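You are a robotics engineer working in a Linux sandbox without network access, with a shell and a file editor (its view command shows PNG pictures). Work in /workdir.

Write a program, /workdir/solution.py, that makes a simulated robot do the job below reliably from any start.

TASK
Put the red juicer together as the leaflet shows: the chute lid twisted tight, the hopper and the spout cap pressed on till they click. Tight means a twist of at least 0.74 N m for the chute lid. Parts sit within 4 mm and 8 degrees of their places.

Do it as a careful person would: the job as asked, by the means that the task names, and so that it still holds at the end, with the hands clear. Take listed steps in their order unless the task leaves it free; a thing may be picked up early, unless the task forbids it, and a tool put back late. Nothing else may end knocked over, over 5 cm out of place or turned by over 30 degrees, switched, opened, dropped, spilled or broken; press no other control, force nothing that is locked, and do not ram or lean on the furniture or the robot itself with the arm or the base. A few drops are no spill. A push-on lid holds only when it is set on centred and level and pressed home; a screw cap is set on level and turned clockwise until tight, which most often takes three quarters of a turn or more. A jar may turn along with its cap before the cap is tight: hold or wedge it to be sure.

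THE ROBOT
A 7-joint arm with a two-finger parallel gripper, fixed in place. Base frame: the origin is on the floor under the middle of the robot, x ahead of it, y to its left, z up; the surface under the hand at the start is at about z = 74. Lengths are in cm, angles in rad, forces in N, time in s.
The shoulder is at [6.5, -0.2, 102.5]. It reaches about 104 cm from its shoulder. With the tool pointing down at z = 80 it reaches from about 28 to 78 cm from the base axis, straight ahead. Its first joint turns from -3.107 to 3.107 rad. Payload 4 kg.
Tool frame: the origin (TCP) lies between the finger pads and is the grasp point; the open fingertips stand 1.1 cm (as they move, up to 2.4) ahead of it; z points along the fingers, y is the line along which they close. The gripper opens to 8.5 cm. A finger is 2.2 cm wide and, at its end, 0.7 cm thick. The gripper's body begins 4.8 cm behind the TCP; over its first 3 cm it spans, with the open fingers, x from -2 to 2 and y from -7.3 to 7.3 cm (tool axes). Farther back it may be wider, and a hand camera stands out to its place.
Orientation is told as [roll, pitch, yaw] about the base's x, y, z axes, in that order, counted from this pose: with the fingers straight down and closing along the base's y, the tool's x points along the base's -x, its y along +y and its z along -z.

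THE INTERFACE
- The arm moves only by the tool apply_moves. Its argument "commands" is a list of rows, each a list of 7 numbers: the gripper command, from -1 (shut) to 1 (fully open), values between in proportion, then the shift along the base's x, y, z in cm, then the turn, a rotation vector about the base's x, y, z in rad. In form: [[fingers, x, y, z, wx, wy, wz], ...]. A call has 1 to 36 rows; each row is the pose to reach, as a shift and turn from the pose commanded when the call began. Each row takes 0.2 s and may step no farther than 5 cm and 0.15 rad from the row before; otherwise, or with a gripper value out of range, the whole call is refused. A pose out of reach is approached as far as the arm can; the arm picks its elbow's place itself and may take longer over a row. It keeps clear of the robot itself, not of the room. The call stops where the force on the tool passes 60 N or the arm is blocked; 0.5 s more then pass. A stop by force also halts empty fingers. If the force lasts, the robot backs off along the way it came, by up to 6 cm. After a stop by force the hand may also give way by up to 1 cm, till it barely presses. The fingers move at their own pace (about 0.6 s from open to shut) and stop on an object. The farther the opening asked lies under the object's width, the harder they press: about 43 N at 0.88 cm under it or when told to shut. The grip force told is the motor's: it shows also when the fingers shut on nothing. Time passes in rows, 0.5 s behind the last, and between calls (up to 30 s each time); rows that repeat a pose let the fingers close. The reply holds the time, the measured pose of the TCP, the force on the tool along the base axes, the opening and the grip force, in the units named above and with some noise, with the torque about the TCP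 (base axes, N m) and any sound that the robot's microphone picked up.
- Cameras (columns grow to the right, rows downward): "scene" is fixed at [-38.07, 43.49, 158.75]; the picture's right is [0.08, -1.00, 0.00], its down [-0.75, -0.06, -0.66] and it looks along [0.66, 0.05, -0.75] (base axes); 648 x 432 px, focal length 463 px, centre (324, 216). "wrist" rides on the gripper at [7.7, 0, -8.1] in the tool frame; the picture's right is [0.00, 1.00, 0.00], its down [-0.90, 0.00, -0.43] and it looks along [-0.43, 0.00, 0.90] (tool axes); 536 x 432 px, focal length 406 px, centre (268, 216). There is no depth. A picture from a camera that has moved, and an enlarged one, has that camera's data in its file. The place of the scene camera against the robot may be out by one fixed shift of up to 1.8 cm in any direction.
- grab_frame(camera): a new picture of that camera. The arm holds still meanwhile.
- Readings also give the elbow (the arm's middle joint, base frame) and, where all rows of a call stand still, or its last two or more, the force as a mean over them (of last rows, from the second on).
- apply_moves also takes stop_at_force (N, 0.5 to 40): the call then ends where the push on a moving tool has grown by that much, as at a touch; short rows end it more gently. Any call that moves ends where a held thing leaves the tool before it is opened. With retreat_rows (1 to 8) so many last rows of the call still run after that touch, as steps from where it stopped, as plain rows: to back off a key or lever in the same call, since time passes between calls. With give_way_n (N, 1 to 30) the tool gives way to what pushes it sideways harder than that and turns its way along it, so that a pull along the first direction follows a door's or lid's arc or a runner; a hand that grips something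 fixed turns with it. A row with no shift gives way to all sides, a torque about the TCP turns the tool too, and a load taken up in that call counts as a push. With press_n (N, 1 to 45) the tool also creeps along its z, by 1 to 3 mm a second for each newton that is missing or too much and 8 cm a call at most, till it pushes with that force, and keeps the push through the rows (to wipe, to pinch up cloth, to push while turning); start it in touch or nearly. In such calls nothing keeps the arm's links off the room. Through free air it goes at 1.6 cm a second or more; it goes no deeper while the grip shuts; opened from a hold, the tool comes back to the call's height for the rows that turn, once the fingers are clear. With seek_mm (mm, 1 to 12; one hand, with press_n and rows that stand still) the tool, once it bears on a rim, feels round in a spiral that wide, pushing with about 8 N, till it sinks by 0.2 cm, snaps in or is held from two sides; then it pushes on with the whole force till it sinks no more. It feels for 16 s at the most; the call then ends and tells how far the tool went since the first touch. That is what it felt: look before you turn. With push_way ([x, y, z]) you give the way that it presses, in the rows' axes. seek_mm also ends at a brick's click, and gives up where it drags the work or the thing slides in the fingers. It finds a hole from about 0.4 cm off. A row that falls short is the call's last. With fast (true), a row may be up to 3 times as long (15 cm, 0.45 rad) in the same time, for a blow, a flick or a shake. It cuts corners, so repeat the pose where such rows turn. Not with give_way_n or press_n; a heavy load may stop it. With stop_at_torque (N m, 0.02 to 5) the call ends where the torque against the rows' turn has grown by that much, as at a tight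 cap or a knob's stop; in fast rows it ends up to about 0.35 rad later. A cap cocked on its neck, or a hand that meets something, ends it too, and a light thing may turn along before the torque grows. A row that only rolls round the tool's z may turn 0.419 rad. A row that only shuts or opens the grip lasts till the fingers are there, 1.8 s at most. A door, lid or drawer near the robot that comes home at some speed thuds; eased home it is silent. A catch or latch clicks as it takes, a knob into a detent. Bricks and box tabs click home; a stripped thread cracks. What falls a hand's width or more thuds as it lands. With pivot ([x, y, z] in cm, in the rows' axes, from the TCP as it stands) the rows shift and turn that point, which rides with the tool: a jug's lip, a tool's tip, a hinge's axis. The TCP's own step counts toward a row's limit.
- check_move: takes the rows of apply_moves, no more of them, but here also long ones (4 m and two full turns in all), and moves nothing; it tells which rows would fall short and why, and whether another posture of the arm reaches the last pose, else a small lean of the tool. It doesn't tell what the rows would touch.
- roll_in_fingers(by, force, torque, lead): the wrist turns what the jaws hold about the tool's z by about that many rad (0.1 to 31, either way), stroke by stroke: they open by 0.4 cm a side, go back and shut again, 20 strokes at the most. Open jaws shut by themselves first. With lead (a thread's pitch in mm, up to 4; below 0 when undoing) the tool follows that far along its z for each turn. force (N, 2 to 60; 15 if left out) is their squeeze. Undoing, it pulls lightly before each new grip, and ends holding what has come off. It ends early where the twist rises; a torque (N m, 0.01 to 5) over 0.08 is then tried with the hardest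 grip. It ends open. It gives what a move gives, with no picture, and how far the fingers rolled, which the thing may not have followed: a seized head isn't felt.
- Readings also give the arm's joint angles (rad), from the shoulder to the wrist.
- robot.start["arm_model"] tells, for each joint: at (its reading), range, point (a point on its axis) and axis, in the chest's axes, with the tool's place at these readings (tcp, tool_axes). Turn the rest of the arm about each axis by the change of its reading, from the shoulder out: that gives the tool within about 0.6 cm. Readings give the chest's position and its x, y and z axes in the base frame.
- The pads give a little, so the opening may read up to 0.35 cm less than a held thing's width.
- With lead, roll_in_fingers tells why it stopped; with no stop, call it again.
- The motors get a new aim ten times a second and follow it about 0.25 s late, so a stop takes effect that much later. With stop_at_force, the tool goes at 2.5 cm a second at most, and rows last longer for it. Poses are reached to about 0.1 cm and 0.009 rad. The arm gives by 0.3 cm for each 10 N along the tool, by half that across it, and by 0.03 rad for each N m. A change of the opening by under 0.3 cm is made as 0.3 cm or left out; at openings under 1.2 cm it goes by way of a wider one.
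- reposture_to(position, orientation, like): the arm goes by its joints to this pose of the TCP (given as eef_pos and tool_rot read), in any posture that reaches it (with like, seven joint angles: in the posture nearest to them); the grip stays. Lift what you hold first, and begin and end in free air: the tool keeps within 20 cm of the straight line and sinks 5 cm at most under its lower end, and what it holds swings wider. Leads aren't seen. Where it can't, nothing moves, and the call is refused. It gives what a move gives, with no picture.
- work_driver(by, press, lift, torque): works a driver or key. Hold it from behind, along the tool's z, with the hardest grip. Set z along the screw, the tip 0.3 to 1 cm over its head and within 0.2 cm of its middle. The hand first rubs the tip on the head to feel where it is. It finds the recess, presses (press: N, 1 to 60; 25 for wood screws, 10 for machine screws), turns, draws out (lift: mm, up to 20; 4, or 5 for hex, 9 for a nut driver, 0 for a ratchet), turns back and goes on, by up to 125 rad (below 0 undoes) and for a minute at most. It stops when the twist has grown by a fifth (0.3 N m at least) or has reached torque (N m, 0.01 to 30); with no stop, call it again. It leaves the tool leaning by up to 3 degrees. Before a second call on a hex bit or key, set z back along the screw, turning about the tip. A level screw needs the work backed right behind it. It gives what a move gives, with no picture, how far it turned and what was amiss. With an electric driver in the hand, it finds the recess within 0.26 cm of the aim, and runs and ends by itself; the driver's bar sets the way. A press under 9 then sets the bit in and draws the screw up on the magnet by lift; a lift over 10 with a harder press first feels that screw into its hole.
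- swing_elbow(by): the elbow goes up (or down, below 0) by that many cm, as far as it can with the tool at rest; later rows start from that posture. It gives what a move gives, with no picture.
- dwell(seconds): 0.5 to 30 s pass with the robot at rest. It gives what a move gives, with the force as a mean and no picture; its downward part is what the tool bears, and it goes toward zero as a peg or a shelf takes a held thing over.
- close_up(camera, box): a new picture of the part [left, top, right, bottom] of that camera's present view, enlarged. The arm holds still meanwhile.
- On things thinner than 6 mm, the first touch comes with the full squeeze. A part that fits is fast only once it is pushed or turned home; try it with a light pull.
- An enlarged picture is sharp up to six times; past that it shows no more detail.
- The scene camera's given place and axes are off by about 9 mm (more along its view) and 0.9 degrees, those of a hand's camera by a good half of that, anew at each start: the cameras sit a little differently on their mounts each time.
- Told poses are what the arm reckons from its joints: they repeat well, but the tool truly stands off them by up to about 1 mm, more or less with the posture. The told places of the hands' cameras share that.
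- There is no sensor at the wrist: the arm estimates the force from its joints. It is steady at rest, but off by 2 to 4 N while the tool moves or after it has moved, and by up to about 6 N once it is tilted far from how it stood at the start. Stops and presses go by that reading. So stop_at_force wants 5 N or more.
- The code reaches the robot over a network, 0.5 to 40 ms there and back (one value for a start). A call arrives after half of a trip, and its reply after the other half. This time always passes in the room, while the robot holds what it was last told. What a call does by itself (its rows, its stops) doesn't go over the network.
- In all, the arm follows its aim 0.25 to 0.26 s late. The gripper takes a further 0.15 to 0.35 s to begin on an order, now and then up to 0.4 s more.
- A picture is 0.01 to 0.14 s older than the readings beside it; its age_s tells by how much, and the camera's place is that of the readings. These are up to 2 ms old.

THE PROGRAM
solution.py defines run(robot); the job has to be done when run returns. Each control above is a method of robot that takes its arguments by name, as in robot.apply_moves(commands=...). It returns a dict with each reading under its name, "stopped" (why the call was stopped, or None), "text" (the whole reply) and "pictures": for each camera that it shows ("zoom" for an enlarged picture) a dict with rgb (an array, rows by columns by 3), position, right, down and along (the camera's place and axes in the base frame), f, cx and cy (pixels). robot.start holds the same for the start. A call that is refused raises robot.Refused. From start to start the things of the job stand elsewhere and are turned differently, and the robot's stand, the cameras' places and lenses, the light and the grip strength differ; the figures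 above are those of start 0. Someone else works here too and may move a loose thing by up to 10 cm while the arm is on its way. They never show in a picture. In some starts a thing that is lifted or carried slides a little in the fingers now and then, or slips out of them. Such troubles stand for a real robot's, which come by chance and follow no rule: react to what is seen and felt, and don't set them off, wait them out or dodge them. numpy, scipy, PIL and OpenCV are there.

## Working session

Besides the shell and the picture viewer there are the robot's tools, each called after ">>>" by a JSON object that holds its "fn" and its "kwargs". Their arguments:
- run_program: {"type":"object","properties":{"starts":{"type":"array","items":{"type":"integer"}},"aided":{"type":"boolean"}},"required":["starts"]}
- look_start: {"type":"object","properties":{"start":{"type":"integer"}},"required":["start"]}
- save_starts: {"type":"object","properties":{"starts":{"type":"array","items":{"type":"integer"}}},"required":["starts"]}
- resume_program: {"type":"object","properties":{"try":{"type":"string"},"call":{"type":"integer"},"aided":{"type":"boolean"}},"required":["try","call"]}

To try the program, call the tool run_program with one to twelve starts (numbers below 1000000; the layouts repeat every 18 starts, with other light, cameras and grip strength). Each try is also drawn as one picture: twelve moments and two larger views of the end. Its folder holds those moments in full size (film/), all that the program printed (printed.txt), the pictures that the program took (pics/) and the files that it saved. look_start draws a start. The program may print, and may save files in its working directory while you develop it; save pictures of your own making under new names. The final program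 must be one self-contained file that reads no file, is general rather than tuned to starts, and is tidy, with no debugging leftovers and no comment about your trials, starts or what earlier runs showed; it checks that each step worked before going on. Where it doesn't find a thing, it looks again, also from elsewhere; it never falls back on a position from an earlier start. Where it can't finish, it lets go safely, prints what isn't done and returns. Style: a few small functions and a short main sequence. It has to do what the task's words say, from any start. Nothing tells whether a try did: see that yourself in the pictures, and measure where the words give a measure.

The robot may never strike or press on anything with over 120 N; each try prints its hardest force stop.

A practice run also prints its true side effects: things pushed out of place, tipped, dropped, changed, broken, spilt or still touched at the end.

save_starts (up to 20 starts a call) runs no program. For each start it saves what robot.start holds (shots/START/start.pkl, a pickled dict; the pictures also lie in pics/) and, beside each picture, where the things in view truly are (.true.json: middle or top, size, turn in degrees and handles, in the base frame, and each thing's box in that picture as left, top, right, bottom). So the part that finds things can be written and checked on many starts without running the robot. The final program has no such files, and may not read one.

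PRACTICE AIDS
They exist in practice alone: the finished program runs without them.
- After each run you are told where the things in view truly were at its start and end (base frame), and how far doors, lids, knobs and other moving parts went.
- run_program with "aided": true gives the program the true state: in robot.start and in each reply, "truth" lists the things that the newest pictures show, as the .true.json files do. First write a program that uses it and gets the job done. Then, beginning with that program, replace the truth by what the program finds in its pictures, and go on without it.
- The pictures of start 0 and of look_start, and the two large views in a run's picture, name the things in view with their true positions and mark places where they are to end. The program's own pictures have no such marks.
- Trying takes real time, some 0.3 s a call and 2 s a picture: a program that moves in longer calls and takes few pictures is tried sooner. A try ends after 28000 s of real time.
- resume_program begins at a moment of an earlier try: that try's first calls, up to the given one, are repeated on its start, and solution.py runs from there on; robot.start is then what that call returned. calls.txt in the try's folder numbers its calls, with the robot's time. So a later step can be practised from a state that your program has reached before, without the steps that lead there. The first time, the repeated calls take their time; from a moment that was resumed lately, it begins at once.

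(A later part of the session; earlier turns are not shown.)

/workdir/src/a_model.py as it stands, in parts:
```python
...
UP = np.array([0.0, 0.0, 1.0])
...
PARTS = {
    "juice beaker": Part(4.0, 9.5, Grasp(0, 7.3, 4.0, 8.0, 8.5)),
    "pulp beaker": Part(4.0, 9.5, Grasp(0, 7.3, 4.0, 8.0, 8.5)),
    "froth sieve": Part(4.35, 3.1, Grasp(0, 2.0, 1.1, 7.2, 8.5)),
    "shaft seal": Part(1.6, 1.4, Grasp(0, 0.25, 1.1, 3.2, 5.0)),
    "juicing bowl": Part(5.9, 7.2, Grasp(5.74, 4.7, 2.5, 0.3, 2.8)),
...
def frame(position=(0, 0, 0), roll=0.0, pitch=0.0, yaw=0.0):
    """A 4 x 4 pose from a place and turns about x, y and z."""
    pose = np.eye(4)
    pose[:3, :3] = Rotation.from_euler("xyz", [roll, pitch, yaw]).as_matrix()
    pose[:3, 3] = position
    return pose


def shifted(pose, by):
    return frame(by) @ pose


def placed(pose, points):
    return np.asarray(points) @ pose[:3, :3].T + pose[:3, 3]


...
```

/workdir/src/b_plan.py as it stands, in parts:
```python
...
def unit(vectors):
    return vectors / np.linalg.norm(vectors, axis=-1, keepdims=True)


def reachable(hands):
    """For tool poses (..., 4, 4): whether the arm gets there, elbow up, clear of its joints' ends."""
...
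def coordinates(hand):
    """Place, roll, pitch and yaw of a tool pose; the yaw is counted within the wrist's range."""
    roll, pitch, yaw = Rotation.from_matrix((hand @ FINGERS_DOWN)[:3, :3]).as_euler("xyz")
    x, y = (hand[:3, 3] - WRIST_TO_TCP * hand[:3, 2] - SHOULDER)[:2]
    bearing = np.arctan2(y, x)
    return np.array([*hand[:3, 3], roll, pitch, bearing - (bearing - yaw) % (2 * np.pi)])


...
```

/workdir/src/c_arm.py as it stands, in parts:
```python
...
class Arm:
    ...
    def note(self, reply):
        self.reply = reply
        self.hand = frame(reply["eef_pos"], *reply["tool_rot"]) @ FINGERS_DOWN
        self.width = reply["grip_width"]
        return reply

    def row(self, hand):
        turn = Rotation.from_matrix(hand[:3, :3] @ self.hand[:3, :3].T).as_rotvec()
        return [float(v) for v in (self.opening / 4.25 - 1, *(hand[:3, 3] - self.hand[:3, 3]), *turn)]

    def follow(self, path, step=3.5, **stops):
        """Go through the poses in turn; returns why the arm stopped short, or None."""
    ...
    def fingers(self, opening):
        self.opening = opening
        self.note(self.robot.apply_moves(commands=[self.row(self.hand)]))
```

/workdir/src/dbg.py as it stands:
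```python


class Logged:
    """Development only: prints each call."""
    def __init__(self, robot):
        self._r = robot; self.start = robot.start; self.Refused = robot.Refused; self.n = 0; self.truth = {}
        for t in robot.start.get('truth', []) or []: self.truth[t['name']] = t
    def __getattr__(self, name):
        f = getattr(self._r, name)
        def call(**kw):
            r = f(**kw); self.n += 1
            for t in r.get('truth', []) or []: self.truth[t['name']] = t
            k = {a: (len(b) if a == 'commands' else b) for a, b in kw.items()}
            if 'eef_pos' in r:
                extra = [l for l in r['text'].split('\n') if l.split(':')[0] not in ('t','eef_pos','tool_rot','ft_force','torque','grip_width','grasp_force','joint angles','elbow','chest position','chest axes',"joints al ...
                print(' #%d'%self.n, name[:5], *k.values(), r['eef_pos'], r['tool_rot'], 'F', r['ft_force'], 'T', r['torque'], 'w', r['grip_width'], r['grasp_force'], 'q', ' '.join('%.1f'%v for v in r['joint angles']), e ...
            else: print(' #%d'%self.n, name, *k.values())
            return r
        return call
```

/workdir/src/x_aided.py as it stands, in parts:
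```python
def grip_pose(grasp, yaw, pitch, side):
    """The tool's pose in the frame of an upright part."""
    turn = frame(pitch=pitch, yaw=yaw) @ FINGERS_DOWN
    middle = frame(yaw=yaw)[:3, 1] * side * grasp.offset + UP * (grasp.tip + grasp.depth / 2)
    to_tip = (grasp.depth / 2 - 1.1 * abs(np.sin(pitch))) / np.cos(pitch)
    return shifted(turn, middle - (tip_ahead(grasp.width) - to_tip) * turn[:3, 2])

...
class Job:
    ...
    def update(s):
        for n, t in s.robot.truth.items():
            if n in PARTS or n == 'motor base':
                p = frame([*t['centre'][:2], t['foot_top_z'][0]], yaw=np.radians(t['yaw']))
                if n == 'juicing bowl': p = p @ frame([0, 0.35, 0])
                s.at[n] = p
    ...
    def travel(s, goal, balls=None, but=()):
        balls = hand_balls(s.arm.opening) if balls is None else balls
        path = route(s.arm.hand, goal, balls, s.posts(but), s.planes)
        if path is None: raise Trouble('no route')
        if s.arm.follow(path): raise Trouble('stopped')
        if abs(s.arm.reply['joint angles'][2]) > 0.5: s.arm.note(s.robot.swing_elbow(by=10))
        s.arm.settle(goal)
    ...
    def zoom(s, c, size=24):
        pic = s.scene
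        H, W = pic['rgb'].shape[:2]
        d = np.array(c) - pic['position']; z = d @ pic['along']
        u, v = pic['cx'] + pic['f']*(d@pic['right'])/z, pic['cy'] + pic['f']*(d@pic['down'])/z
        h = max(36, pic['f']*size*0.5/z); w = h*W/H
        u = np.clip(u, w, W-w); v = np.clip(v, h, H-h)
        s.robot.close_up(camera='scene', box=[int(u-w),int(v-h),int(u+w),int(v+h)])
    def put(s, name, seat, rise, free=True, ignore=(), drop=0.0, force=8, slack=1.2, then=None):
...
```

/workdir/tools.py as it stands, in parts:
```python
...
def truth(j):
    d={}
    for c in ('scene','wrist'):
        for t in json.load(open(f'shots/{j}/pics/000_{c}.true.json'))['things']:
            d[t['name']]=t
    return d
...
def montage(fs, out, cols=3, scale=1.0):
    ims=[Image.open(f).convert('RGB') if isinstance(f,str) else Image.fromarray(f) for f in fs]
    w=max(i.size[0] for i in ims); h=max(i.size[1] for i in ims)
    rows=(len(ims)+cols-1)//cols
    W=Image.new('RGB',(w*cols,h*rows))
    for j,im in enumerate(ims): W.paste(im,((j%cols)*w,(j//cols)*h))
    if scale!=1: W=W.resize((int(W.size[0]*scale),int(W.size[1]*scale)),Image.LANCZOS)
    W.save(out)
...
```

>>> {"fn": "resume_program", "kwargs": {"try": "010_start0", "call": 101, "aided": true}}

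```text
start 0: the program ran to its end; ended at 148 s after 32 calls; force stops 0; side effects: none; picture: runs/011_start0/film.png
truly, at the start (base frame, cm): motor base middle [26.0, 39.8, 82.2], turned -45.0 degrees; juice beaker middle [33.7, 56.2, 78.8], turned 15.0 degrees; pulp beaker middle [41.1, 43.9, 78.8], turned 143.0 degrees; froth sieve middle [66.6, 34.0, 75.5], turned 1.0 degrees; shaft seal middle [51.3, 39.3, 74.7], turned 144.0 degrees; juicing bowl middle [-1.1, 67.0, 77.6], turned 46.0 degrees; wiper cage middle [6.6, 54.3, 76.5], turned -40.0 degrees; cone strainer middle [19.6, 67.2, 76.8], turned -54.0 degrees; screw auger middle [52.7, 50.5, 78.4], turned 134.0 degrees; food pusher middle [45.8, 10.6, 79.6], turned -17.0 degrees; spout cap middle [12.7, 38.8, 75.0], turned -153.0 degrees; chute lid middle [59.2, 20.0, 79.6], turned -125.0 degrees; feed hopper middle [39.1, 19.0, 76.2], turned 48.0 degrees
truly, at the end (base frame, cm): motor base middle [26.0, 39.8, 82.2], turned -45.0 degrees; juice beaker middle [17.8, 48.3, 79.4], turned 12.0 degrees; pulp beaker middle [34.3, 31.5, 79.4], turned 145.0 degrees; froth sieve middle [17.9, 48.2, 84.1], turned 3.0 degrees; juicing bowl middle [25.8, 40.8, 91.4], turned -41.0 degrees; wiper cage middle [6.6, 54.3, 76.5], turned -40.0 degrees; cone strainer middle [19.6, 67.2, 76.8], turned -54.0 degrees; screw auger middle [52.7, 50.5, 78.4], turned 134.0 degrees; food pusher middle [45.8, 10.6, 79.6], turned -17.0 degrees; spout cap middle [48.5, 51.6, 75.2], turned -139.0 degrees; chute lid middle [59.2, 20.0, 79.6], turned -125.0 degrees; feed hopper middle [39.1, 19.0, 76.2], turned 48.0 degrees; green tray right inner wall middle [-6.5, 76.5, 74.1], turned to -0.0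 degrees (shut 90.0, open 0.0)
truly, parts that move: green tray right inner wall turns from 90 (shut) to 0 (open) degrees: -0 at the start, -0 to -0 on the way, -0 at the end; green tray right wall top turns from 90 (shut) to 0 (open) degrees: -0 at the start, -0 to -0 on the way, -0 at the end; green tray right front ear turns from 90 (shut) to 0 (open) degrees: -0 at the start, -0 to -0 on the way, -0 at the end

   TRUE {'name': 'spout cap', 'centre': [18.5, 47.2, 90.3], 'size': [2.4, 2.4, 2.1], 'yaw': -154.0, 'tilt': 1, 'foot_top_z': [89.3, 91.4]}
{'name': 'juicing bowl', 'centre': [25.6, 39.7, 90.4], 'size': [23.2, 12.1, 7.2], 'yaw': -45.0, 'tilt': 4, 'foot_top_z': [86.1, 94.7]}
 #21 apply 6 12 [0, 0, -1] [17.46, 47.42, 91.5] [0.009, -0.417, -0.064] F [-3.3, 2.5, 8.0] T [-0.12, 0.16, 0.12] w 2.37 42.5 q 1.5 0.6 -0.1 1.6 0.5 1.1 1.2 ['mean force: [-2.16, 2.07, 7.08]']
   err [-0.28  0.29 -0.9 ]
 #22 close_up scene [264, 181, 392, 266]
 #23 grab_frame wrist
   TRUE {'name': 'spout cap', 'centre': [18.4, 47.4, 89.6], 'size': [2.4, 2.4, 2.1], 'yaw': -153.0, 'tilt': 1, 'foot_top_z': [88.5, 90.7]}
{'name': 'juicing bowl', 'centre': [25.3, 40.0, 91.3], 'size': [23.2, 12.1, 7.2], 'yaw': -45.0, 'tilt': 13, 'foot_top_z': [85.1, 97.5]}
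 #24 apply 6 20 [0, 0, -1] [17.41, 47.32, 89.29] [0.007, -0.417, -0.064] F [-3.6, 2.5, 5.7] T [-0.12, 0.18, -0.03] w 2.37 42.6 q 1.5 0.6 -0.1 1.7 0.6 1.0 1.1 ['mean force: [-3.4, 3.41, 5.95]']
   err [-0.33  0.19 -3.11]
 #25 close_up scene [264, 181, 392, 266]
 #26 grab_frame wrist
   TRUE {'name': 'spout cap', 'centre': [18.3, 47.3, 87.4], 'size': [2.4, 2.4, 2.1], 'yaw': -154.0, 'tilt': 1, 'foot_top_z': [86.3, 88.5]}
{'name': 'juicing bowl', 'centre': [23.6, 42.2, 93.6], 'size': [23.2, 12.1, 7.2], 'yaw': -42.0, 'tilt': 46, 'foot_top_z': [82.6, 104.6]}
 #27 apply 6 30 [0, 0, -1] [17.04, 47.63, 88.01] [0.01, -0.427, -0.064] F [-7.8, 2.5, 21.6] T [-0.56, -0.27, -0.14] w 2.37 42.7 q 1.5 0.6 -0.1 1.7 0.6 1.0 1.1 ['mean force: [-7.57, 1.28, 18.87]']
   err [-0.7   0.5  -4.39]
 #28 close_up scene [264, 181, 392, 266]
 #29 grab_frame wrist
   TRUE {'name': 'spout cap', 'centre': [18.1, 47.6, 86.3], 'size': [2.4, 2.4, 2.1], 'yaw': -147.0, 'tilt': 21, 'foot_top_z': [84.8, 87.9]}
{'name': 'juicing bowl', 'centre': [23.1, 43.2, 93.6], 'size': [23.2, 12.1, 7.2], 'yaw': -40.0, 'tilt': 53, 'foot_top_z': [82.2, 105.1]}
 #30 apply 1 [17.04, 47.63, 88.07] [0.009, -0.427, -0.064] F [0.6, -0.1, 0.8] T [-0.17, 0.21, -0.09] w 3.63 0.0 q 1.5 0.6 -0.1 1.7 0.6 1.0 1.1 ['mean force: [0.44, -0.1, 1.36]']
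 #31 apply 6 [17.72, 47.1, 94.88] [0.0, -0.421, -0.069] F [0.3, -0.5, -0.6] T [-0.01, 0.01, -0.18] w 3.63 0.1 q 1.5 0.5 -0.1 1.6 0.5 1.2 1.2 ['heard: thud']
 #32 grab_frame wrist
   TRUE {'name': 'spout cap', 'centre': [48.5, 51.6, 75.2], 'size': [2.4, 2.4, 2.1], 'yaw': -139.0, 'tilt': 87, 'foot_top_z': [73.9, 76.4]}
   SEAT [18.56 47.08 89.5 ] got [48.5 51.6 73.9]
```

```bash
cd /workdir && head -28 runs/011_start0/printed.txt | cut -c1-260;  python3 -c "
from tools import *
d='runs/011_start0'
fs=sorted(glob.glob(d+'/pics/*zoom.png'))
montage(fs,'pics/m0.png',3)
"
```

```text
 #1 grab_frame scene
===== spout cap
plan spout cap 0.96 pitch -0.42 clear 2.5 0.2
 #2 apply 17 [11.88, 38.86, 85.79] [-0.002, -0.424, -0.058] F [1.1, 0.2, 1.1] T [-0.16, 0.2, -0.24] w 4.2 0.1 q 1.7 0.5 -0.1 2.0 0.6 0.9 0.9 
 #3 apply 1 [11.94, 38.86, 85.94] [-0.002, -0.415, -0.049] F [1.0, 0.0, 1.4] T [-0.14, 0.28, -0.21] w 4.2 0.0 q 1.7 0.5 -0.1 2.0 0.6 0.9 0.9 
 #4 apply 1 [11.93, 38.86, 85.92] [-0.002, -0.415, -0.049] F [0.9, 0.0, 1.5] T [-0.13, 0.3, -0.2] w 4.2 0.1 q 1.7 0.5 -0.1 2.0 0.6 0.9 0.9 
 #5 grab_frame wrist
   TRUE {'name': 'spout cap', 'centre': [12.7, 38.8, 75.0], 'size': [2.4, 2.4, 2.1], 'yaw': -153.0, 'tilt': 0, 'foot_top_z': [74.0, 76.1]}
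 #6 apply 2 [11.82, 38.85, 79.05] [0.005, -0.426, -0.055] F [-0.9, 0.4, 0.8] T [-0.25, -0.22, -0.07] w 4.2 0.2 q 1.7 0.7 -0.0 2.0 0.7 0.7 0.7 
 #7 apply 1 [11.91, 38.82, 79.09] [0.004, -0.415, -0.052] F [-1.0, 0.5, 1.0] T [-0.3, -0.14, -0.08] w 4.2 0.0 q 1.7 0.7 -0.0 2.0 0.7 0.7 0.8 
 #8 apply 5 10 [11.85, 38.8, 76.89] [-0.005, -0.417, -0.051] F [-0.1, -0.5, 2.1] T [-0.15, 0.15, 0.11] w 4.2 0.0 q 1.7 0.7 0.0 2.0 0.7 0.6 0.7 
 #9 apply 1 [11.87, 38.8, 76.92] [-0.003, -0.422, -0.052] F [0.5, -0.5, 2.2] T [-0.13, 0.16, 0.0] w 2.37 42.6 q 1.7 0.7 0.0 2.0 0.7 0.6 0.7 ['mean force: [0.32, -0.5, 2.18]']
 #10 apply 2 [11.83, 38.86, 79.91] [-0.003, -0.422, -0.052] F [0.2, 0.5, 1.6] T [-0.18, 0.15, -0.3] w 2.37 42.0 q 1.7 0.7 -0.0 2.0 0.7 0.7 0.8 
 #11 grab_frame wrist
   TRUE {'name': 'spout cap', 'centre': [12.7, 38.8, 78.0], 'size': [2.4, 2.4, 2.1], 'yaw': -153.0, 'tilt': 0, 'foot_top_z': [77.0, 79.1]}
 #12 apply 7 [17.76, 47.17, 94.91] [0.002, -0.417, -0.077] F [0.5, -0.2, 0.8] T [-0.18, 0.04, -0.03] w 2.37 42.1 q 1.5 0.5 -0.1 1.6 0.5 1.1 1.2 
 #13 grab_frame wrist
   TRUE {'name': 'spout cap', 'centre': [18.6, 47.1, 93.0], 'size': [2.4, 2.4, 2.1], 'yaw': -154.0, 'tilt': 1, 'foot_top_z': [92.0, 94.1]}
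 #14 close_up scene [232, 148, 426, 278]
 #15 apply 5 5 [17.7, 47.1, 92.94] [0.003, -0.417, -0.068] F [0.5, 0.2, 0.8] T [-0.16, 0.07, 0.01] w 2.37 42.7 q 1.5 0.5 -0.1 1.6 0.5 1.1 1.2 
 #16 apply 13 5 [17.69, 47.18, 92.5] [0.004, -0.419, -0.068] F [0.6, 0.3, 2.6] T [-0.27, 0.01, 0.0] w 2.37 43.0 q 1.5 0.6 -0.1 1.6 0.5 1.1 1.2 ["stopped in row 8: the force on the tool changed by as much as was asked; the commanded pose now lies on the row's l
   seat error [-0.05  0.05  0.1 ]
 #17 close_up scene [264, 170, 394, 256]
 #18 apply 6 6 [0, 0, -1] [17.64, 47.26, 92.2] [0.007, -0.419, -0.066] F [-1.0, 1.6, 5.0] T [-0.14, 0.0, 0.02] w 2.37 43.1 q 1.5 0.6 -0.1 1.6 0.5 1.1 1.2 ['mean force: [-0.59, 1.45, 3.99]']
   err [-0.1   0.13 -0.2 ]
 #19 close_up scene [264, 181, 392, 266]
 #20 grab_frame wrist
   TRUE {'name': 'spout cap', 'centre': [18.5, 47.2, 90.3], 'size': [2.4, 2.4, 2.1], 'yaw': -154.0, 'tilt': 1, 'foot_top_z': [89.3, 91.4]}
```

View /workdir/pics/m0.png

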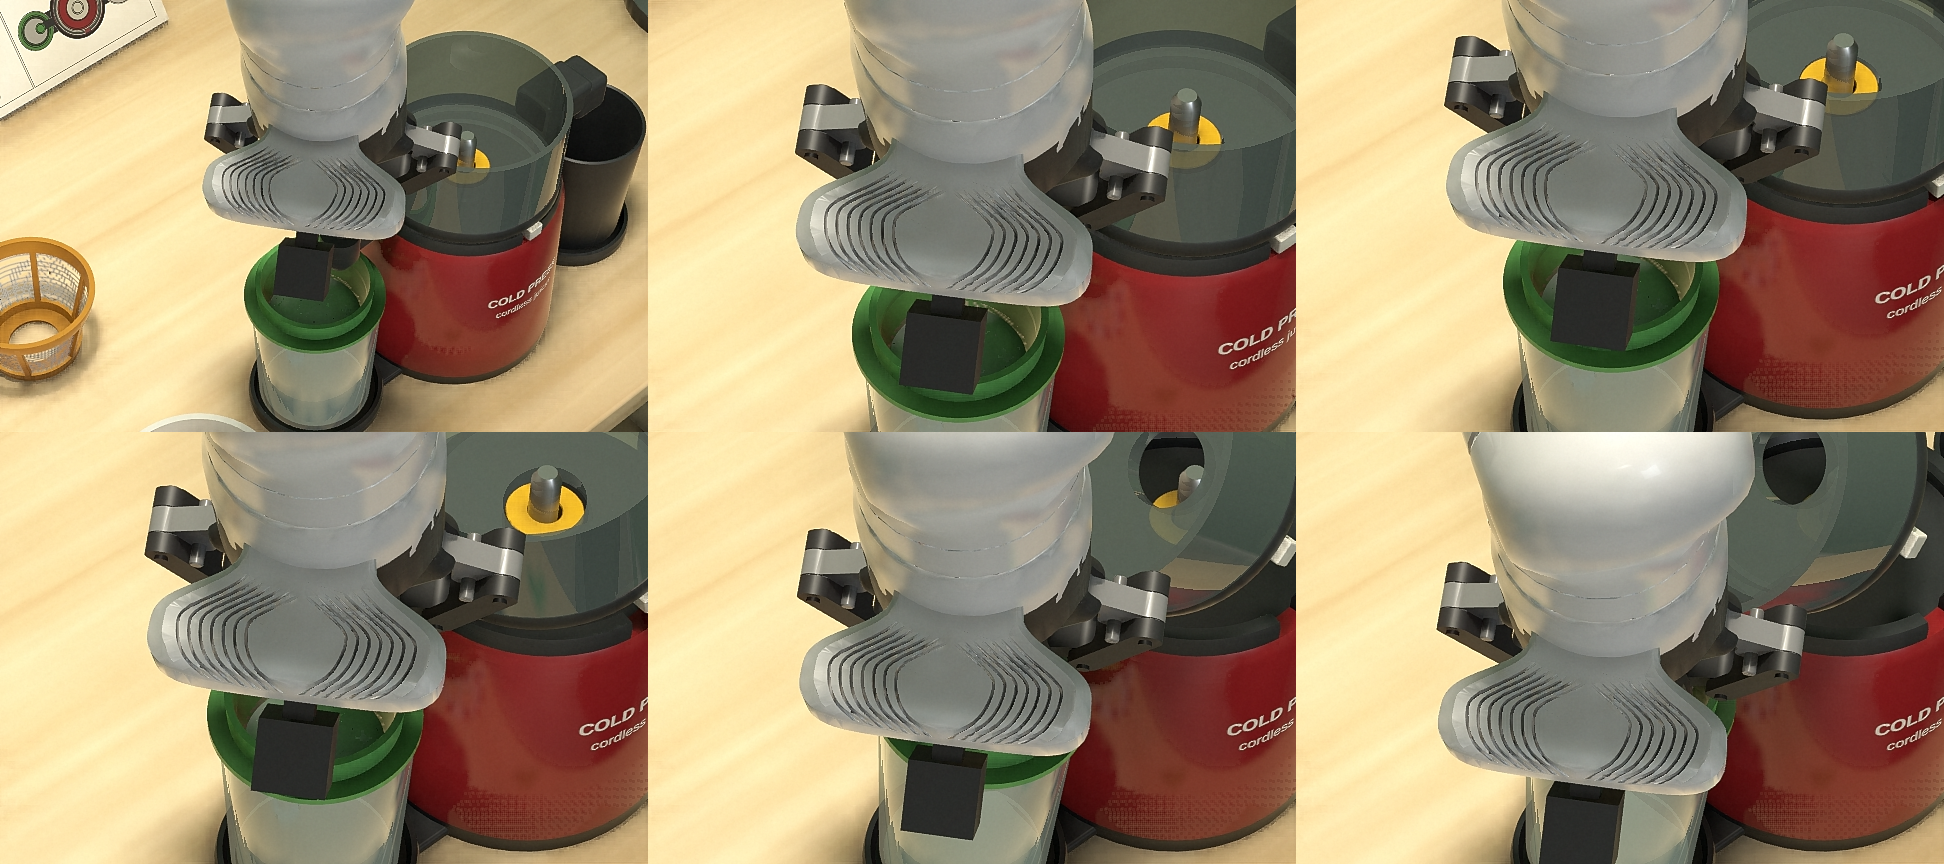

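```bash
cd /workdir && cat > src/y.py <<'EOF'

def run(robot):
    robot = Logged(robot)
    j = Job(robot); arm = j.arm
    on = lambda n, x, z: j.at[n] @ frame([x, 0, z])
    def press(P):
        for f in (4, 6, 8, 10, 12, 14, 17, 20, 25, 30):
            arm.note(robot.apply_moves(commands=[arm.row(arm.hand)]*8, press_n=f, push_way=[0,0,-1]))
            print('   err', np.round(arm.hand[:3,3]-P[:3,3],2)); j.update(); print(robot.truth['juicing bowl'], robot.truth['spout cap'])
            if 'click' in arm.reply['text'] or arm.hand[2,3]-P[2,3] < -1.5: break
    j.put('spout cap', on('juicing bowl', -10.4, 3.0), 2.5, then=press, force=5, ignore=['juicing bowl'])
    # show the bowl from the side
    name='juicing bowl'; g=PARTS[name].grasp
    G=grip_pose(g, 0.0, 0, 1); H=j.at[name]@G
    if not reachable(H): G=grip_pose(g, np.pi, 0, -1); H=j.at[name]@G
    arm.opening=g.opening; j.travel(shifted(H,6*UP)); arm.follow([H],step=1); arm.fingers(0); arm.follow([shifted(H,8*UP)])
    c=np.array([8,48,100.])
    view=unit(c-j.scene['position']); az=np.arctan2(view[1],view[0]); el=np.arcsin(-view[2])
    for yaw in (az+np.pi/2,):
        B=frame(c,yaw=yaw); Hh=B@G
        print(reachable(Hh), coordinates(Hh))
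        if not reachable(Hh): B=frame(c,yaw=yaw+np.pi); Hh=B@G
        arm.follow([shifted(arm.hand,10*UP),Hh])
        for e in (el, el+0.5):
            T=np.eye(4); T[:3,:3]=Rotation.from_rotvec(e*np.array([-np.sin(az),np.cos(az),0])).as_matrix()
            M=frame(c)@T@frame(-c)
            arm.follow([M@Hh]); j.zoom(c+3*UP,18); j.zoom(placed(M@B,[-9,0,2]),8)
EOF
cat src/a_model.py src/b_plan.py src/c_arm.py src/dbg.py src/x_aided.py src/y.py > solution.py
```

```text
(no output)
```

>>> {"fn": "run_program", "kwargs": {"starts": [0], "aided": true}}

```text
start 0: the program crashed; ended at 42 s after 29 calls; force stops 0; side effects: none; picture: runs/012_start0/film.png
truly, at the start (base frame, cm): motor base middle [26.0, 39.8, 82.2], turned -45.0 degrees; juice beaker middle [33.7, 56.2, 78.8], turned 15.0 degrees; pulp beaker middle [41.1, 43.9, 78.8], turned 143.0 degrees; froth sieve middle [66.6, 34.0, 75.5], turned 1.0 degrees; shaft seal middle [51.3, 39.3, 74.7], turned 144.0 degrees; juicing bowl middle [-1.1, 67.0, 77.6], turned 46.0 degrees; wiper cage middle [6.6, 54.3, 76.5], turned -40.0 degrees; cone strainer middle [19.6, 67.2, 76.8], turned -54.0 degrees; screw auger middle [52.7, 50.5, 78.4], turned 134.0 degrees; food pusher middle [45.8, 10.6, 79.6], turned -17.0 degrees; spout cap middle [12.7, 38.8, 75.0], turned -153.0 degrees; chute lid middle [59.2, 20.0, 79.6], turned -125.0 degrees; feed hopper middle [39.1, 19.0, 76.2], turned 48.0 degrees
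truly, at the end (base frame, cm): motor base middle [26.0, 39.8, 82.2], turned -45.0 degrees; juice beaker middle [33.7, 56.2, 78.8], turned 15.0 degrees; pulp beaker middle [41.1, 43.9, 78.8], turned 143.0 degrees; froth sieve middle [66.6, 34.0, 75.5], turned 1.0 degrees; shaft seal middle [51.3, 39.3, 74.7], turned 144.0 degrees; juicing bowl middle [-1.0, 66.8, 77.6], turned 42.0 degrees; wiper cage middle [6.6, 54.3, 76.5], turned -40.0 degrees; cone strainer middle [19.6, 67.2, 76.8], turned -54.0 degrees; screw auger middle [52.7, 50.5, 78.4], turned 134.0 degrees; spout cap middle [-8.8, 59.9, 78.1], turned -152.0 degrees; chute lid middle [59.2, 20.0, 79.6], turned -125.0 degrees; feed hopper middle [39.1, 19.0, 76.2], turned 48.0 degrees; green tray right inner wall middle [-6.5, 76.5, 74.1], turned to -0.0 degrees (shut 90.0, open 0.0); green tray right front ear middle [-16.4, 75.1, 74.1], turned to -0.0 degrees (shut 90.0, open 0.0); green tray right wall top middle [-8.4, 78.5, 74.1], turned to -0.0 degrees (shut 90.0, open 0.0); green tray right outer wall middle [-10.4, 80.5, 74.1], turned to 0.0 degrees (shut 90.0, open 0.0)
truly, parts that move: green tray right inner wall turns from 90 (shut) to 0 (open) degrees: -0 at the start, -0 to -0 on the way, -0 at the end; green tray right front ear turns from 90 (shut) to 0 (open) degrees: -0 at the start, -0 to -0 on the way, -0 at the end; green tray right wall top turns from 90 (shut) to 0 (open) degrees: -0 at the start, -0 to -0 on the way, -0 at the end; green tray right outer wall turns from 90 (shut) to 0 (open) degrees: 0 at the start, 0 to 0 on the way, 0 at the end
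 w 2.31 43.0 q 1.9 1.0 0.1 1.2 -0.1 1.0 0.6 ['mean force: [-0.04, -6.3, 19.58]']
   err [-0.2   0.09 -0.32]
{'name': 'juicing bowl', 'centre': [-1.0, 66.8, 77.8], 'size': [23.2, 12.1, 7.2], 'yaw': 43.0, 'tilt': 3, 'foot_top_z': [73.7, 82.0]} {'name': 'spout cap', 'centre': [-8.8, 59.9, 77.8], 'size': [2.4, 2.4, 2.1], 'yaw': -153.0, 'tilt': 1, 'foot_top_z': [76.7, 78.9]}
 #25 apply 8 25 [0, 0, -1] [-8.8, 59.88, 79.33] [0.012, 0.001, -0.768] F [0.4, -7.9, 23.7] T [0.0, -0.19, 0.14] w 2.31 42.9 q 1.9 1.0 0.1 1.2 -0.1 1.0 0.6 ['mean force: [0.42, -8.07, 24.26]']
   err [-0.22  0.12 -0.32]
{'name': 'juicing bowl', 'centre': [-1.0, 66.8, 77.8], 'size': [23.2, 12.1, 7.2], 'yaw': 43.0, 'tilt': 3, 'foot_top_z': [73.7, 82.0]} {'name': 'spout cap', 'centre': [-8.8, 59.9, 77.8], 'size': [2.4, 2.4, 2.1], 'yaw': -153.0, 'tilt': 1, 'foot_top_z': [76.7, 78.9]}
 #26 apply 8 30 [0, 0, -1] [-8.85, 59.95, 79.33] [0.014, 0.007, -0.766] F [-0.2, -8.7, 28.9] T [0.02, -0.16, 0.13] w 2.31 42.0 q 1.9 1.0 0.1 1.2 -0.1 1.0 0.6 ['mean force: [0.31, -9.37, 28.88]']
   err [-0.27  0.19 -0.32]
{'name': 'juicing bowl', 'centre': [-1.1, 66.8, 77.9], 'size': [23.2, 12.1, 7.2], 'yaw': 42.0, 'tilt': 3, 'foot_top_z': [73.6, 82.1]} {'name': 'spout cap', 'centre': [-8.9, 60.0, 77.8], 'size': [2.4, 2.4, 2.1], 'yaw': -153.0, 'tilt': 1, 'foot_top_z': [76.7, 78.9]}
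 #27 apply 1 [-8.84, 59.88, 79.42] [0.012, 0.007, -0.766] F [1.3, -0.1, 1.7] T [0.03, 0.07, 0.0] w 3.6 0.0 q 1.9 1.0 0.1 1.2 -0.1 1.0 0.6 ['mean force: [1.43, 0.04, 2.2]']
 #28 apply 6 [-8.63, 59.8, 85.56] [0.007, 0.002, -0.766] F [0.9, 1.1, 1.6] T [-0.25, -0.02, -0.24] w 3.6 0.1 q 1.9 0.9 0.1 1.1 -0.1 1.2 0.6 
 #29 grab_frame wrist
   TRUE {'name': 'spout cap', 'centre': [-8.8, 59.9, 78.1], 'size': [2.4, 2.4, 2.1], 'yaw': -152.0, 'tilt': 0, 'foot_top_z': [77.0, 79.1]}
   SEAT [-8.58 59.76 77.  ] got [-8.8 59.9 77. ]
Traceback (most recent call last):
  File "solution.py", line 338, in run
    arm.opening=g.opening; j.travel(shifted(H,6*UP)); arm.follow([H],step=1); arm.fingers(0); arm.follow([shifted(H,8*UP)])
                           ~~~~~~~~^^^^^^^^^^^^^^^^^
  File "solution.py", line 261, in travel
    if path is None: raise Trouble('no route')
                     ^^^^^^^^^^^^^^^^^^^^^^^^^
<run_path>.Trouble: no route
```

```bash
cd /workdir && d=$(ls -d runs/* | tail -1) && sed -n '18,60p' $d/printed.txt | cut -c1-290;  python3 -c "
from tools import *
d='$d'
fs=sorted(glob.glob(d+'/pics/*zoom.png'))
montage(fs,'pics/m0.png',3)
"
```

```text
 #13 close_up scene [135, 289, 348, 432]
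 #14 apply 5 5 [-8.59, 59.74, 80.16] [-0.002, 0.0, -0.768] F [0.5, -0.5, 2.6] T [0.01, -0.14, 0.15] w 2.31 42.7 q 1.9 1.0 0.1 1.1 -0.1 1.1 0.6 
 #15 apply 13 5 [-8.69, 59.84, 79.63] [0.007, -0.002, -0.768] F [0.5, -1.6, 5.1] T [0.13, -0.02, 0.12] w 2.31 42.8 q 1.9 1.0 0.1 1.1 -0.1 1.0 0.6 ["stopped in row 10: the force on the tool changed by as much as was asked; the commanded pose now lies on the row's line, as far along as the t
   seat error [-0.11  0.08 -0.02]
 #16 close_up scene [170, 330, 313, 425]
 #17 apply 8 4 [0, 0, -1] [-8.6, 59.82, 79.75] [0.005, -0.004, -0.768] F [1.0, -1.0, 3.9] T [0.07, -0.03, 0.09] w 2.31 43.1 q 1.9 1.0 0.1 1.1 -0.1 1.0 0.6 ['mean force: [0.52, -1.15, 4.52]']
   err [-0.02  0.06  0.1 ]
{'name': 'juicing bowl', 'centre': [-1.0, 66.9, 77.6], 'size': [23.2, 12.1, 7.2], 'yaw': 44.0, 'tilt': 0, 'foot_top_z': [74.0, 81.2]} {'name': 'spout cap', 'centre': [-8.6, 59.8, 78.2], 'size': [2.4, 2.4, 2.1], 'yaw': -153.0, 'tilt': 0, 'foot_top_z': [77.1, 79.2]}
 #18 apply 8 6 [0, 0, -1] [-8.65, 59.79, 79.59] [0.005, -0.002, -0.768] F [-0.2, -2.2, 5.7] T [0.04, -0.07, 0.13] w 2.31 42.9 q 1.9 1.0 0.1 1.1 -0.1 1.0 0.6 ['mean force: [0.19, -1.95, 5.21]']
   err [-0.07  0.03 -0.06]
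{'name': 'juicing bowl', 'centre': [-1.1, 66.8, 77.7], 'size': [23.2, 12.1, 7.2], 'yaw': 44.0, 'tilt': 2, 'foot_top_z': [73.8, 81.6]} {'name': 'spout cap', 'centre': [-8.7, 59.8, 78.0], 'size': [2.4, 2.4, 2.1], 'yaw': -153.0, 'tilt': 0, 'foot_top_z': [77.0, 79.1]}
 #19 apply 8 8 [0, 0, -1] [-8.73, 59.76, 79.44] [0.005, -0.002, -0.768] F [0.1, -2.6, 7.8] T [0.05, -0.02, 0.18] w 2.31 43.1 q 1.9 1.0 0.1 1.2 -0.1 1.0 0.6 ['mean force: [-0.04, -2.63, 7.21]']
   err [-0.15 -0.   -0.21]
{'name': 'juicing bowl', 'centre': [-1.1, 66.8, 77.8], 'size': [23.2, 12.1, 7.2], 'yaw': 44.0, 'tilt': 3, 'foot_top_z': [73.7, 82.0]} {'name': 'spout cap', 'centre': [-8.7, 59.8, 77.9], 'size': [2.4, 2.4, 2.1], 'yaw': -153.0, 'tilt': 0, 'foot_top_z': [76.8, 79.0]}
 #20 apply 8 10 [0, 0, -1] [-8.73, 59.77, 79.42] [0.005, 0.0, -0.766] F [-0.4, -3.4, 9.6] T [0.03, 0.0, 0.15] w 2.31 43.2 q 1.9 1.0 0.1 1.2 -0.1 1.0 0.6 ['mean force: [-0.32, -3.3, 9.45]']
   err [-0.15  0.01 -0.23]
{'name': 'juicing bowl', 'centre': [-1.1, 66.8, 77.8], 'size': [23.2, 12.1, 7.2], 'yaw': 44.0, 'tilt': 3, 'foot_top_z': [73.7, 82.0]} {'name': 'spout cap', 'centre': [-8.7, 59.8, 77.9], 'size': [2.4, 2.4, 2.1], 'yaw': -153.0, 'tilt': 0, 'foot_top_z': [76.8, 78.9]}
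 #21 apply 8 12 [0, 0, -1] [-8.76, 59.79, 79.36] [0.012, 0.0, -0.768] F [-0.5, -4.8, 12.2] T [0.15, -0.2, 0.17] w 2.31 42.5 q 1.9 1.0 0.1 1.2 -0.1 1.0 0.6 ['mean force: [-0.59, -4.46, 11.42]', 'heard: snap']
   err [-0.18  0.03 -0.29]
{'name': 'juicing bowl', 'centre': [-1.1, 66.8, 77.8], 'size': [23.2, 12.1, 7.2], 'yaw': 43.0, 'tilt': 3, 'foot_top_z': [73.7, 82.0]} {'name': 'spout cap', 'centre': [-8.8, 59.8, 77.8], 'size': [2.4, 2.4, 2.1], 'yaw': -153.0, 'tilt': 1, 'foot_top_z': [76.7, 78.9]}
 #22 apply 8 14 [0, 0, -1] [-8.77, 59.82, 79.36] [0.012, 0.0, -0.768] F [-0.5, -5.1, 13.7] T [0.13, -0.17, 0.15] w 2.31 42.3 q 1.9 1.0 0.1 1.2 -0.1 1.0 0.6 ['mean force: [-0.45, -5.24, 13.51]']
   err [-0.19  0.06 -0.29]
{'name': 'juicing bowl', 'centre': [-1.1, 66.8, 77.8], 'size': [23.2, 12.1, 7.2], 'yaw': 43.0, 'tilt': 3, 'foot_top_z': [73.7, 82.0]} {'name': 'spout cap', 'centre': [-8.8, 59.8, 77.8], 'size': [2.4, 2.4, 2.1], 'yaw': -153.0, 'tilt': 1, 'foot_top_z': [76.7, 78.9]}
 #23 apply 8 17 [0, 0, -1] [-8.77, 59.84, 79.34] [0.012, 0.0, -0.768] F [-0.2, -6.3, 16.8] T [0.07, -0.19, 0.15] w 2.31 43.1 q 1.9 1.0 0.1 1.2 -0.1 1.0 0.6 ['mean force: [-0.18, -6.42, 16.57]']
   err [-0.19  0.08 -0.31]
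{'name': 'juicing bowl', 'centre': [-1.1, 66.8, 77.8], 'size': [23.2, 12.1, 7.2], 'yaw': 43.0, 'tilt': 3, 'foot_top_z': [73.7, 82.0]} {'name': 'spout cap', 'centre': [-8.8, 59.9, 77.8], 'size': [2.4, 2.4, 2.1], 'yaw': -153.0, 'tilt': 1, 'foot_top_z': [76.7, 78.9]}
 #24 apply 8 20 [0, 0, -1] [-8.78, 59.85, 79.33] [0.012, 0.001, -0.768] F [0.1, -6.6, 20.7] T [0.04, -0.22, 0.14] w 2.31 43.0 q 1.9 1.0 0.1 1.2 -0.1 1.0 0.6 ['mean force: [-0.04, -6.3, 19.58]']
   err [-0.2   0.09 -0.32]
{'name': 'juicing bowl', 'centre': [-1.0, 66.8, 77.8], 'size': [23.2, 12.1, 7.2], 'yaw': 43.0, 'tilt': 3, 'foot_top_z': [73.7, 82.0]} {'name': 'spout cap', 'centre': [-8.8, 59.9, 77.8], 'size': [2.4, 2.4, 2.1], 'yaw': -153.0, 'tilt': 1, 'foot_top_z': [76.7, 78.9]}
 #25 apply 8 25 [0, 0, -1] [-8.8, 59.88, 79.33] [0.012, 0.001, -0.768] F [0.4, -7.9, 23.7] T [0.0, -0.19, 0.14] w 2.31 42.9 q 1.9 1.0 0.1 1.2 -0.1 1.0 0.6 ['mean force: [0.42, -8.07, 24.26]']
   err [-0.22  0.12 -0.32]
{'name': 'juicing bowl', 'centre': [-1.0, 66.8, 77.8], 'size': [23.2, 12.1, 7.2], 'yaw': 43.0, 'tilt': 3, 'foot_top_z': [73.7, 82.0]} {'name': 'spout cap', 'centre': [-8.8, 59.9, 77.8], 'size': [2.4, 2.4, 2.1], 'yaw': -153.0, 'tilt': 1, 'foot_top_z': [76.7, 78.9]}
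 #26 apply 8 30 [0, 0, -1] [-8.85, 59.95, 79.33] [0.014, 0.007, -0.766] F [-0.2, -8.7, 28.9] T [0.02, -0.16, 0.13] w 2.31 42.0 q 1.9 1.0 0.1 1.2 -0.1 1.0 0.6 ['mean force: [0.31, -9.37, 28.88]']
   err [-0.27  0.19 -0.32]
{'name': 'juicing bowl', 'centre': [-1.1, 66.8, 77.9], 'size': [23.2, 12.1, 7.2], 'yaw': 42.0, 'tilt': 3, 'foot_top_z': [73.6, 82.1]} {'name': 'spout cap', 'centre': [-8.9, 60.0, 77.8], 'size': [2.4, 2.4, 2.1], 'yaw': -153.0, 'tilt': 1, 'foot_top_z': [76.7, 78.9]}
 #27 apply 1 [-8.84, 59.88, 79.42] [0.012, 0.007, -0.766] F [1.3, -0.1, 1.7] T [0.03, 0.07, 0.0] w 3.6 0.0 q 1.9 1.0 0.1 1.2 -0.1 1.0 0.6 ['mean force: [1.43, 0.04, 2.2]']
 #28 apply 6 [-8.63, 59.8, 85.56] [0.007, 0.002, -0.766] F [0.9, 1.1, 1.6] T [-0.25, -0.02, -0.24] w 3.6 0.1 q 1.9 0.9 0.1 1.1 -0.1 1.2 0.6 
 #29 grab_frame wrist
   TRUE {'name': 'spout cap', 'centre': [-8.8, 59.9, 78.1], 'size': [2.4, 2.4, 2.1], 'yaw': -152.0, 'tilt': 0, 'foot_top_z': [77.0, 79.1]}
   SEAT [-8.58 59.76 77.  ] got [-8.8 59.9 77. ]
Traceback (most recent call last):
```

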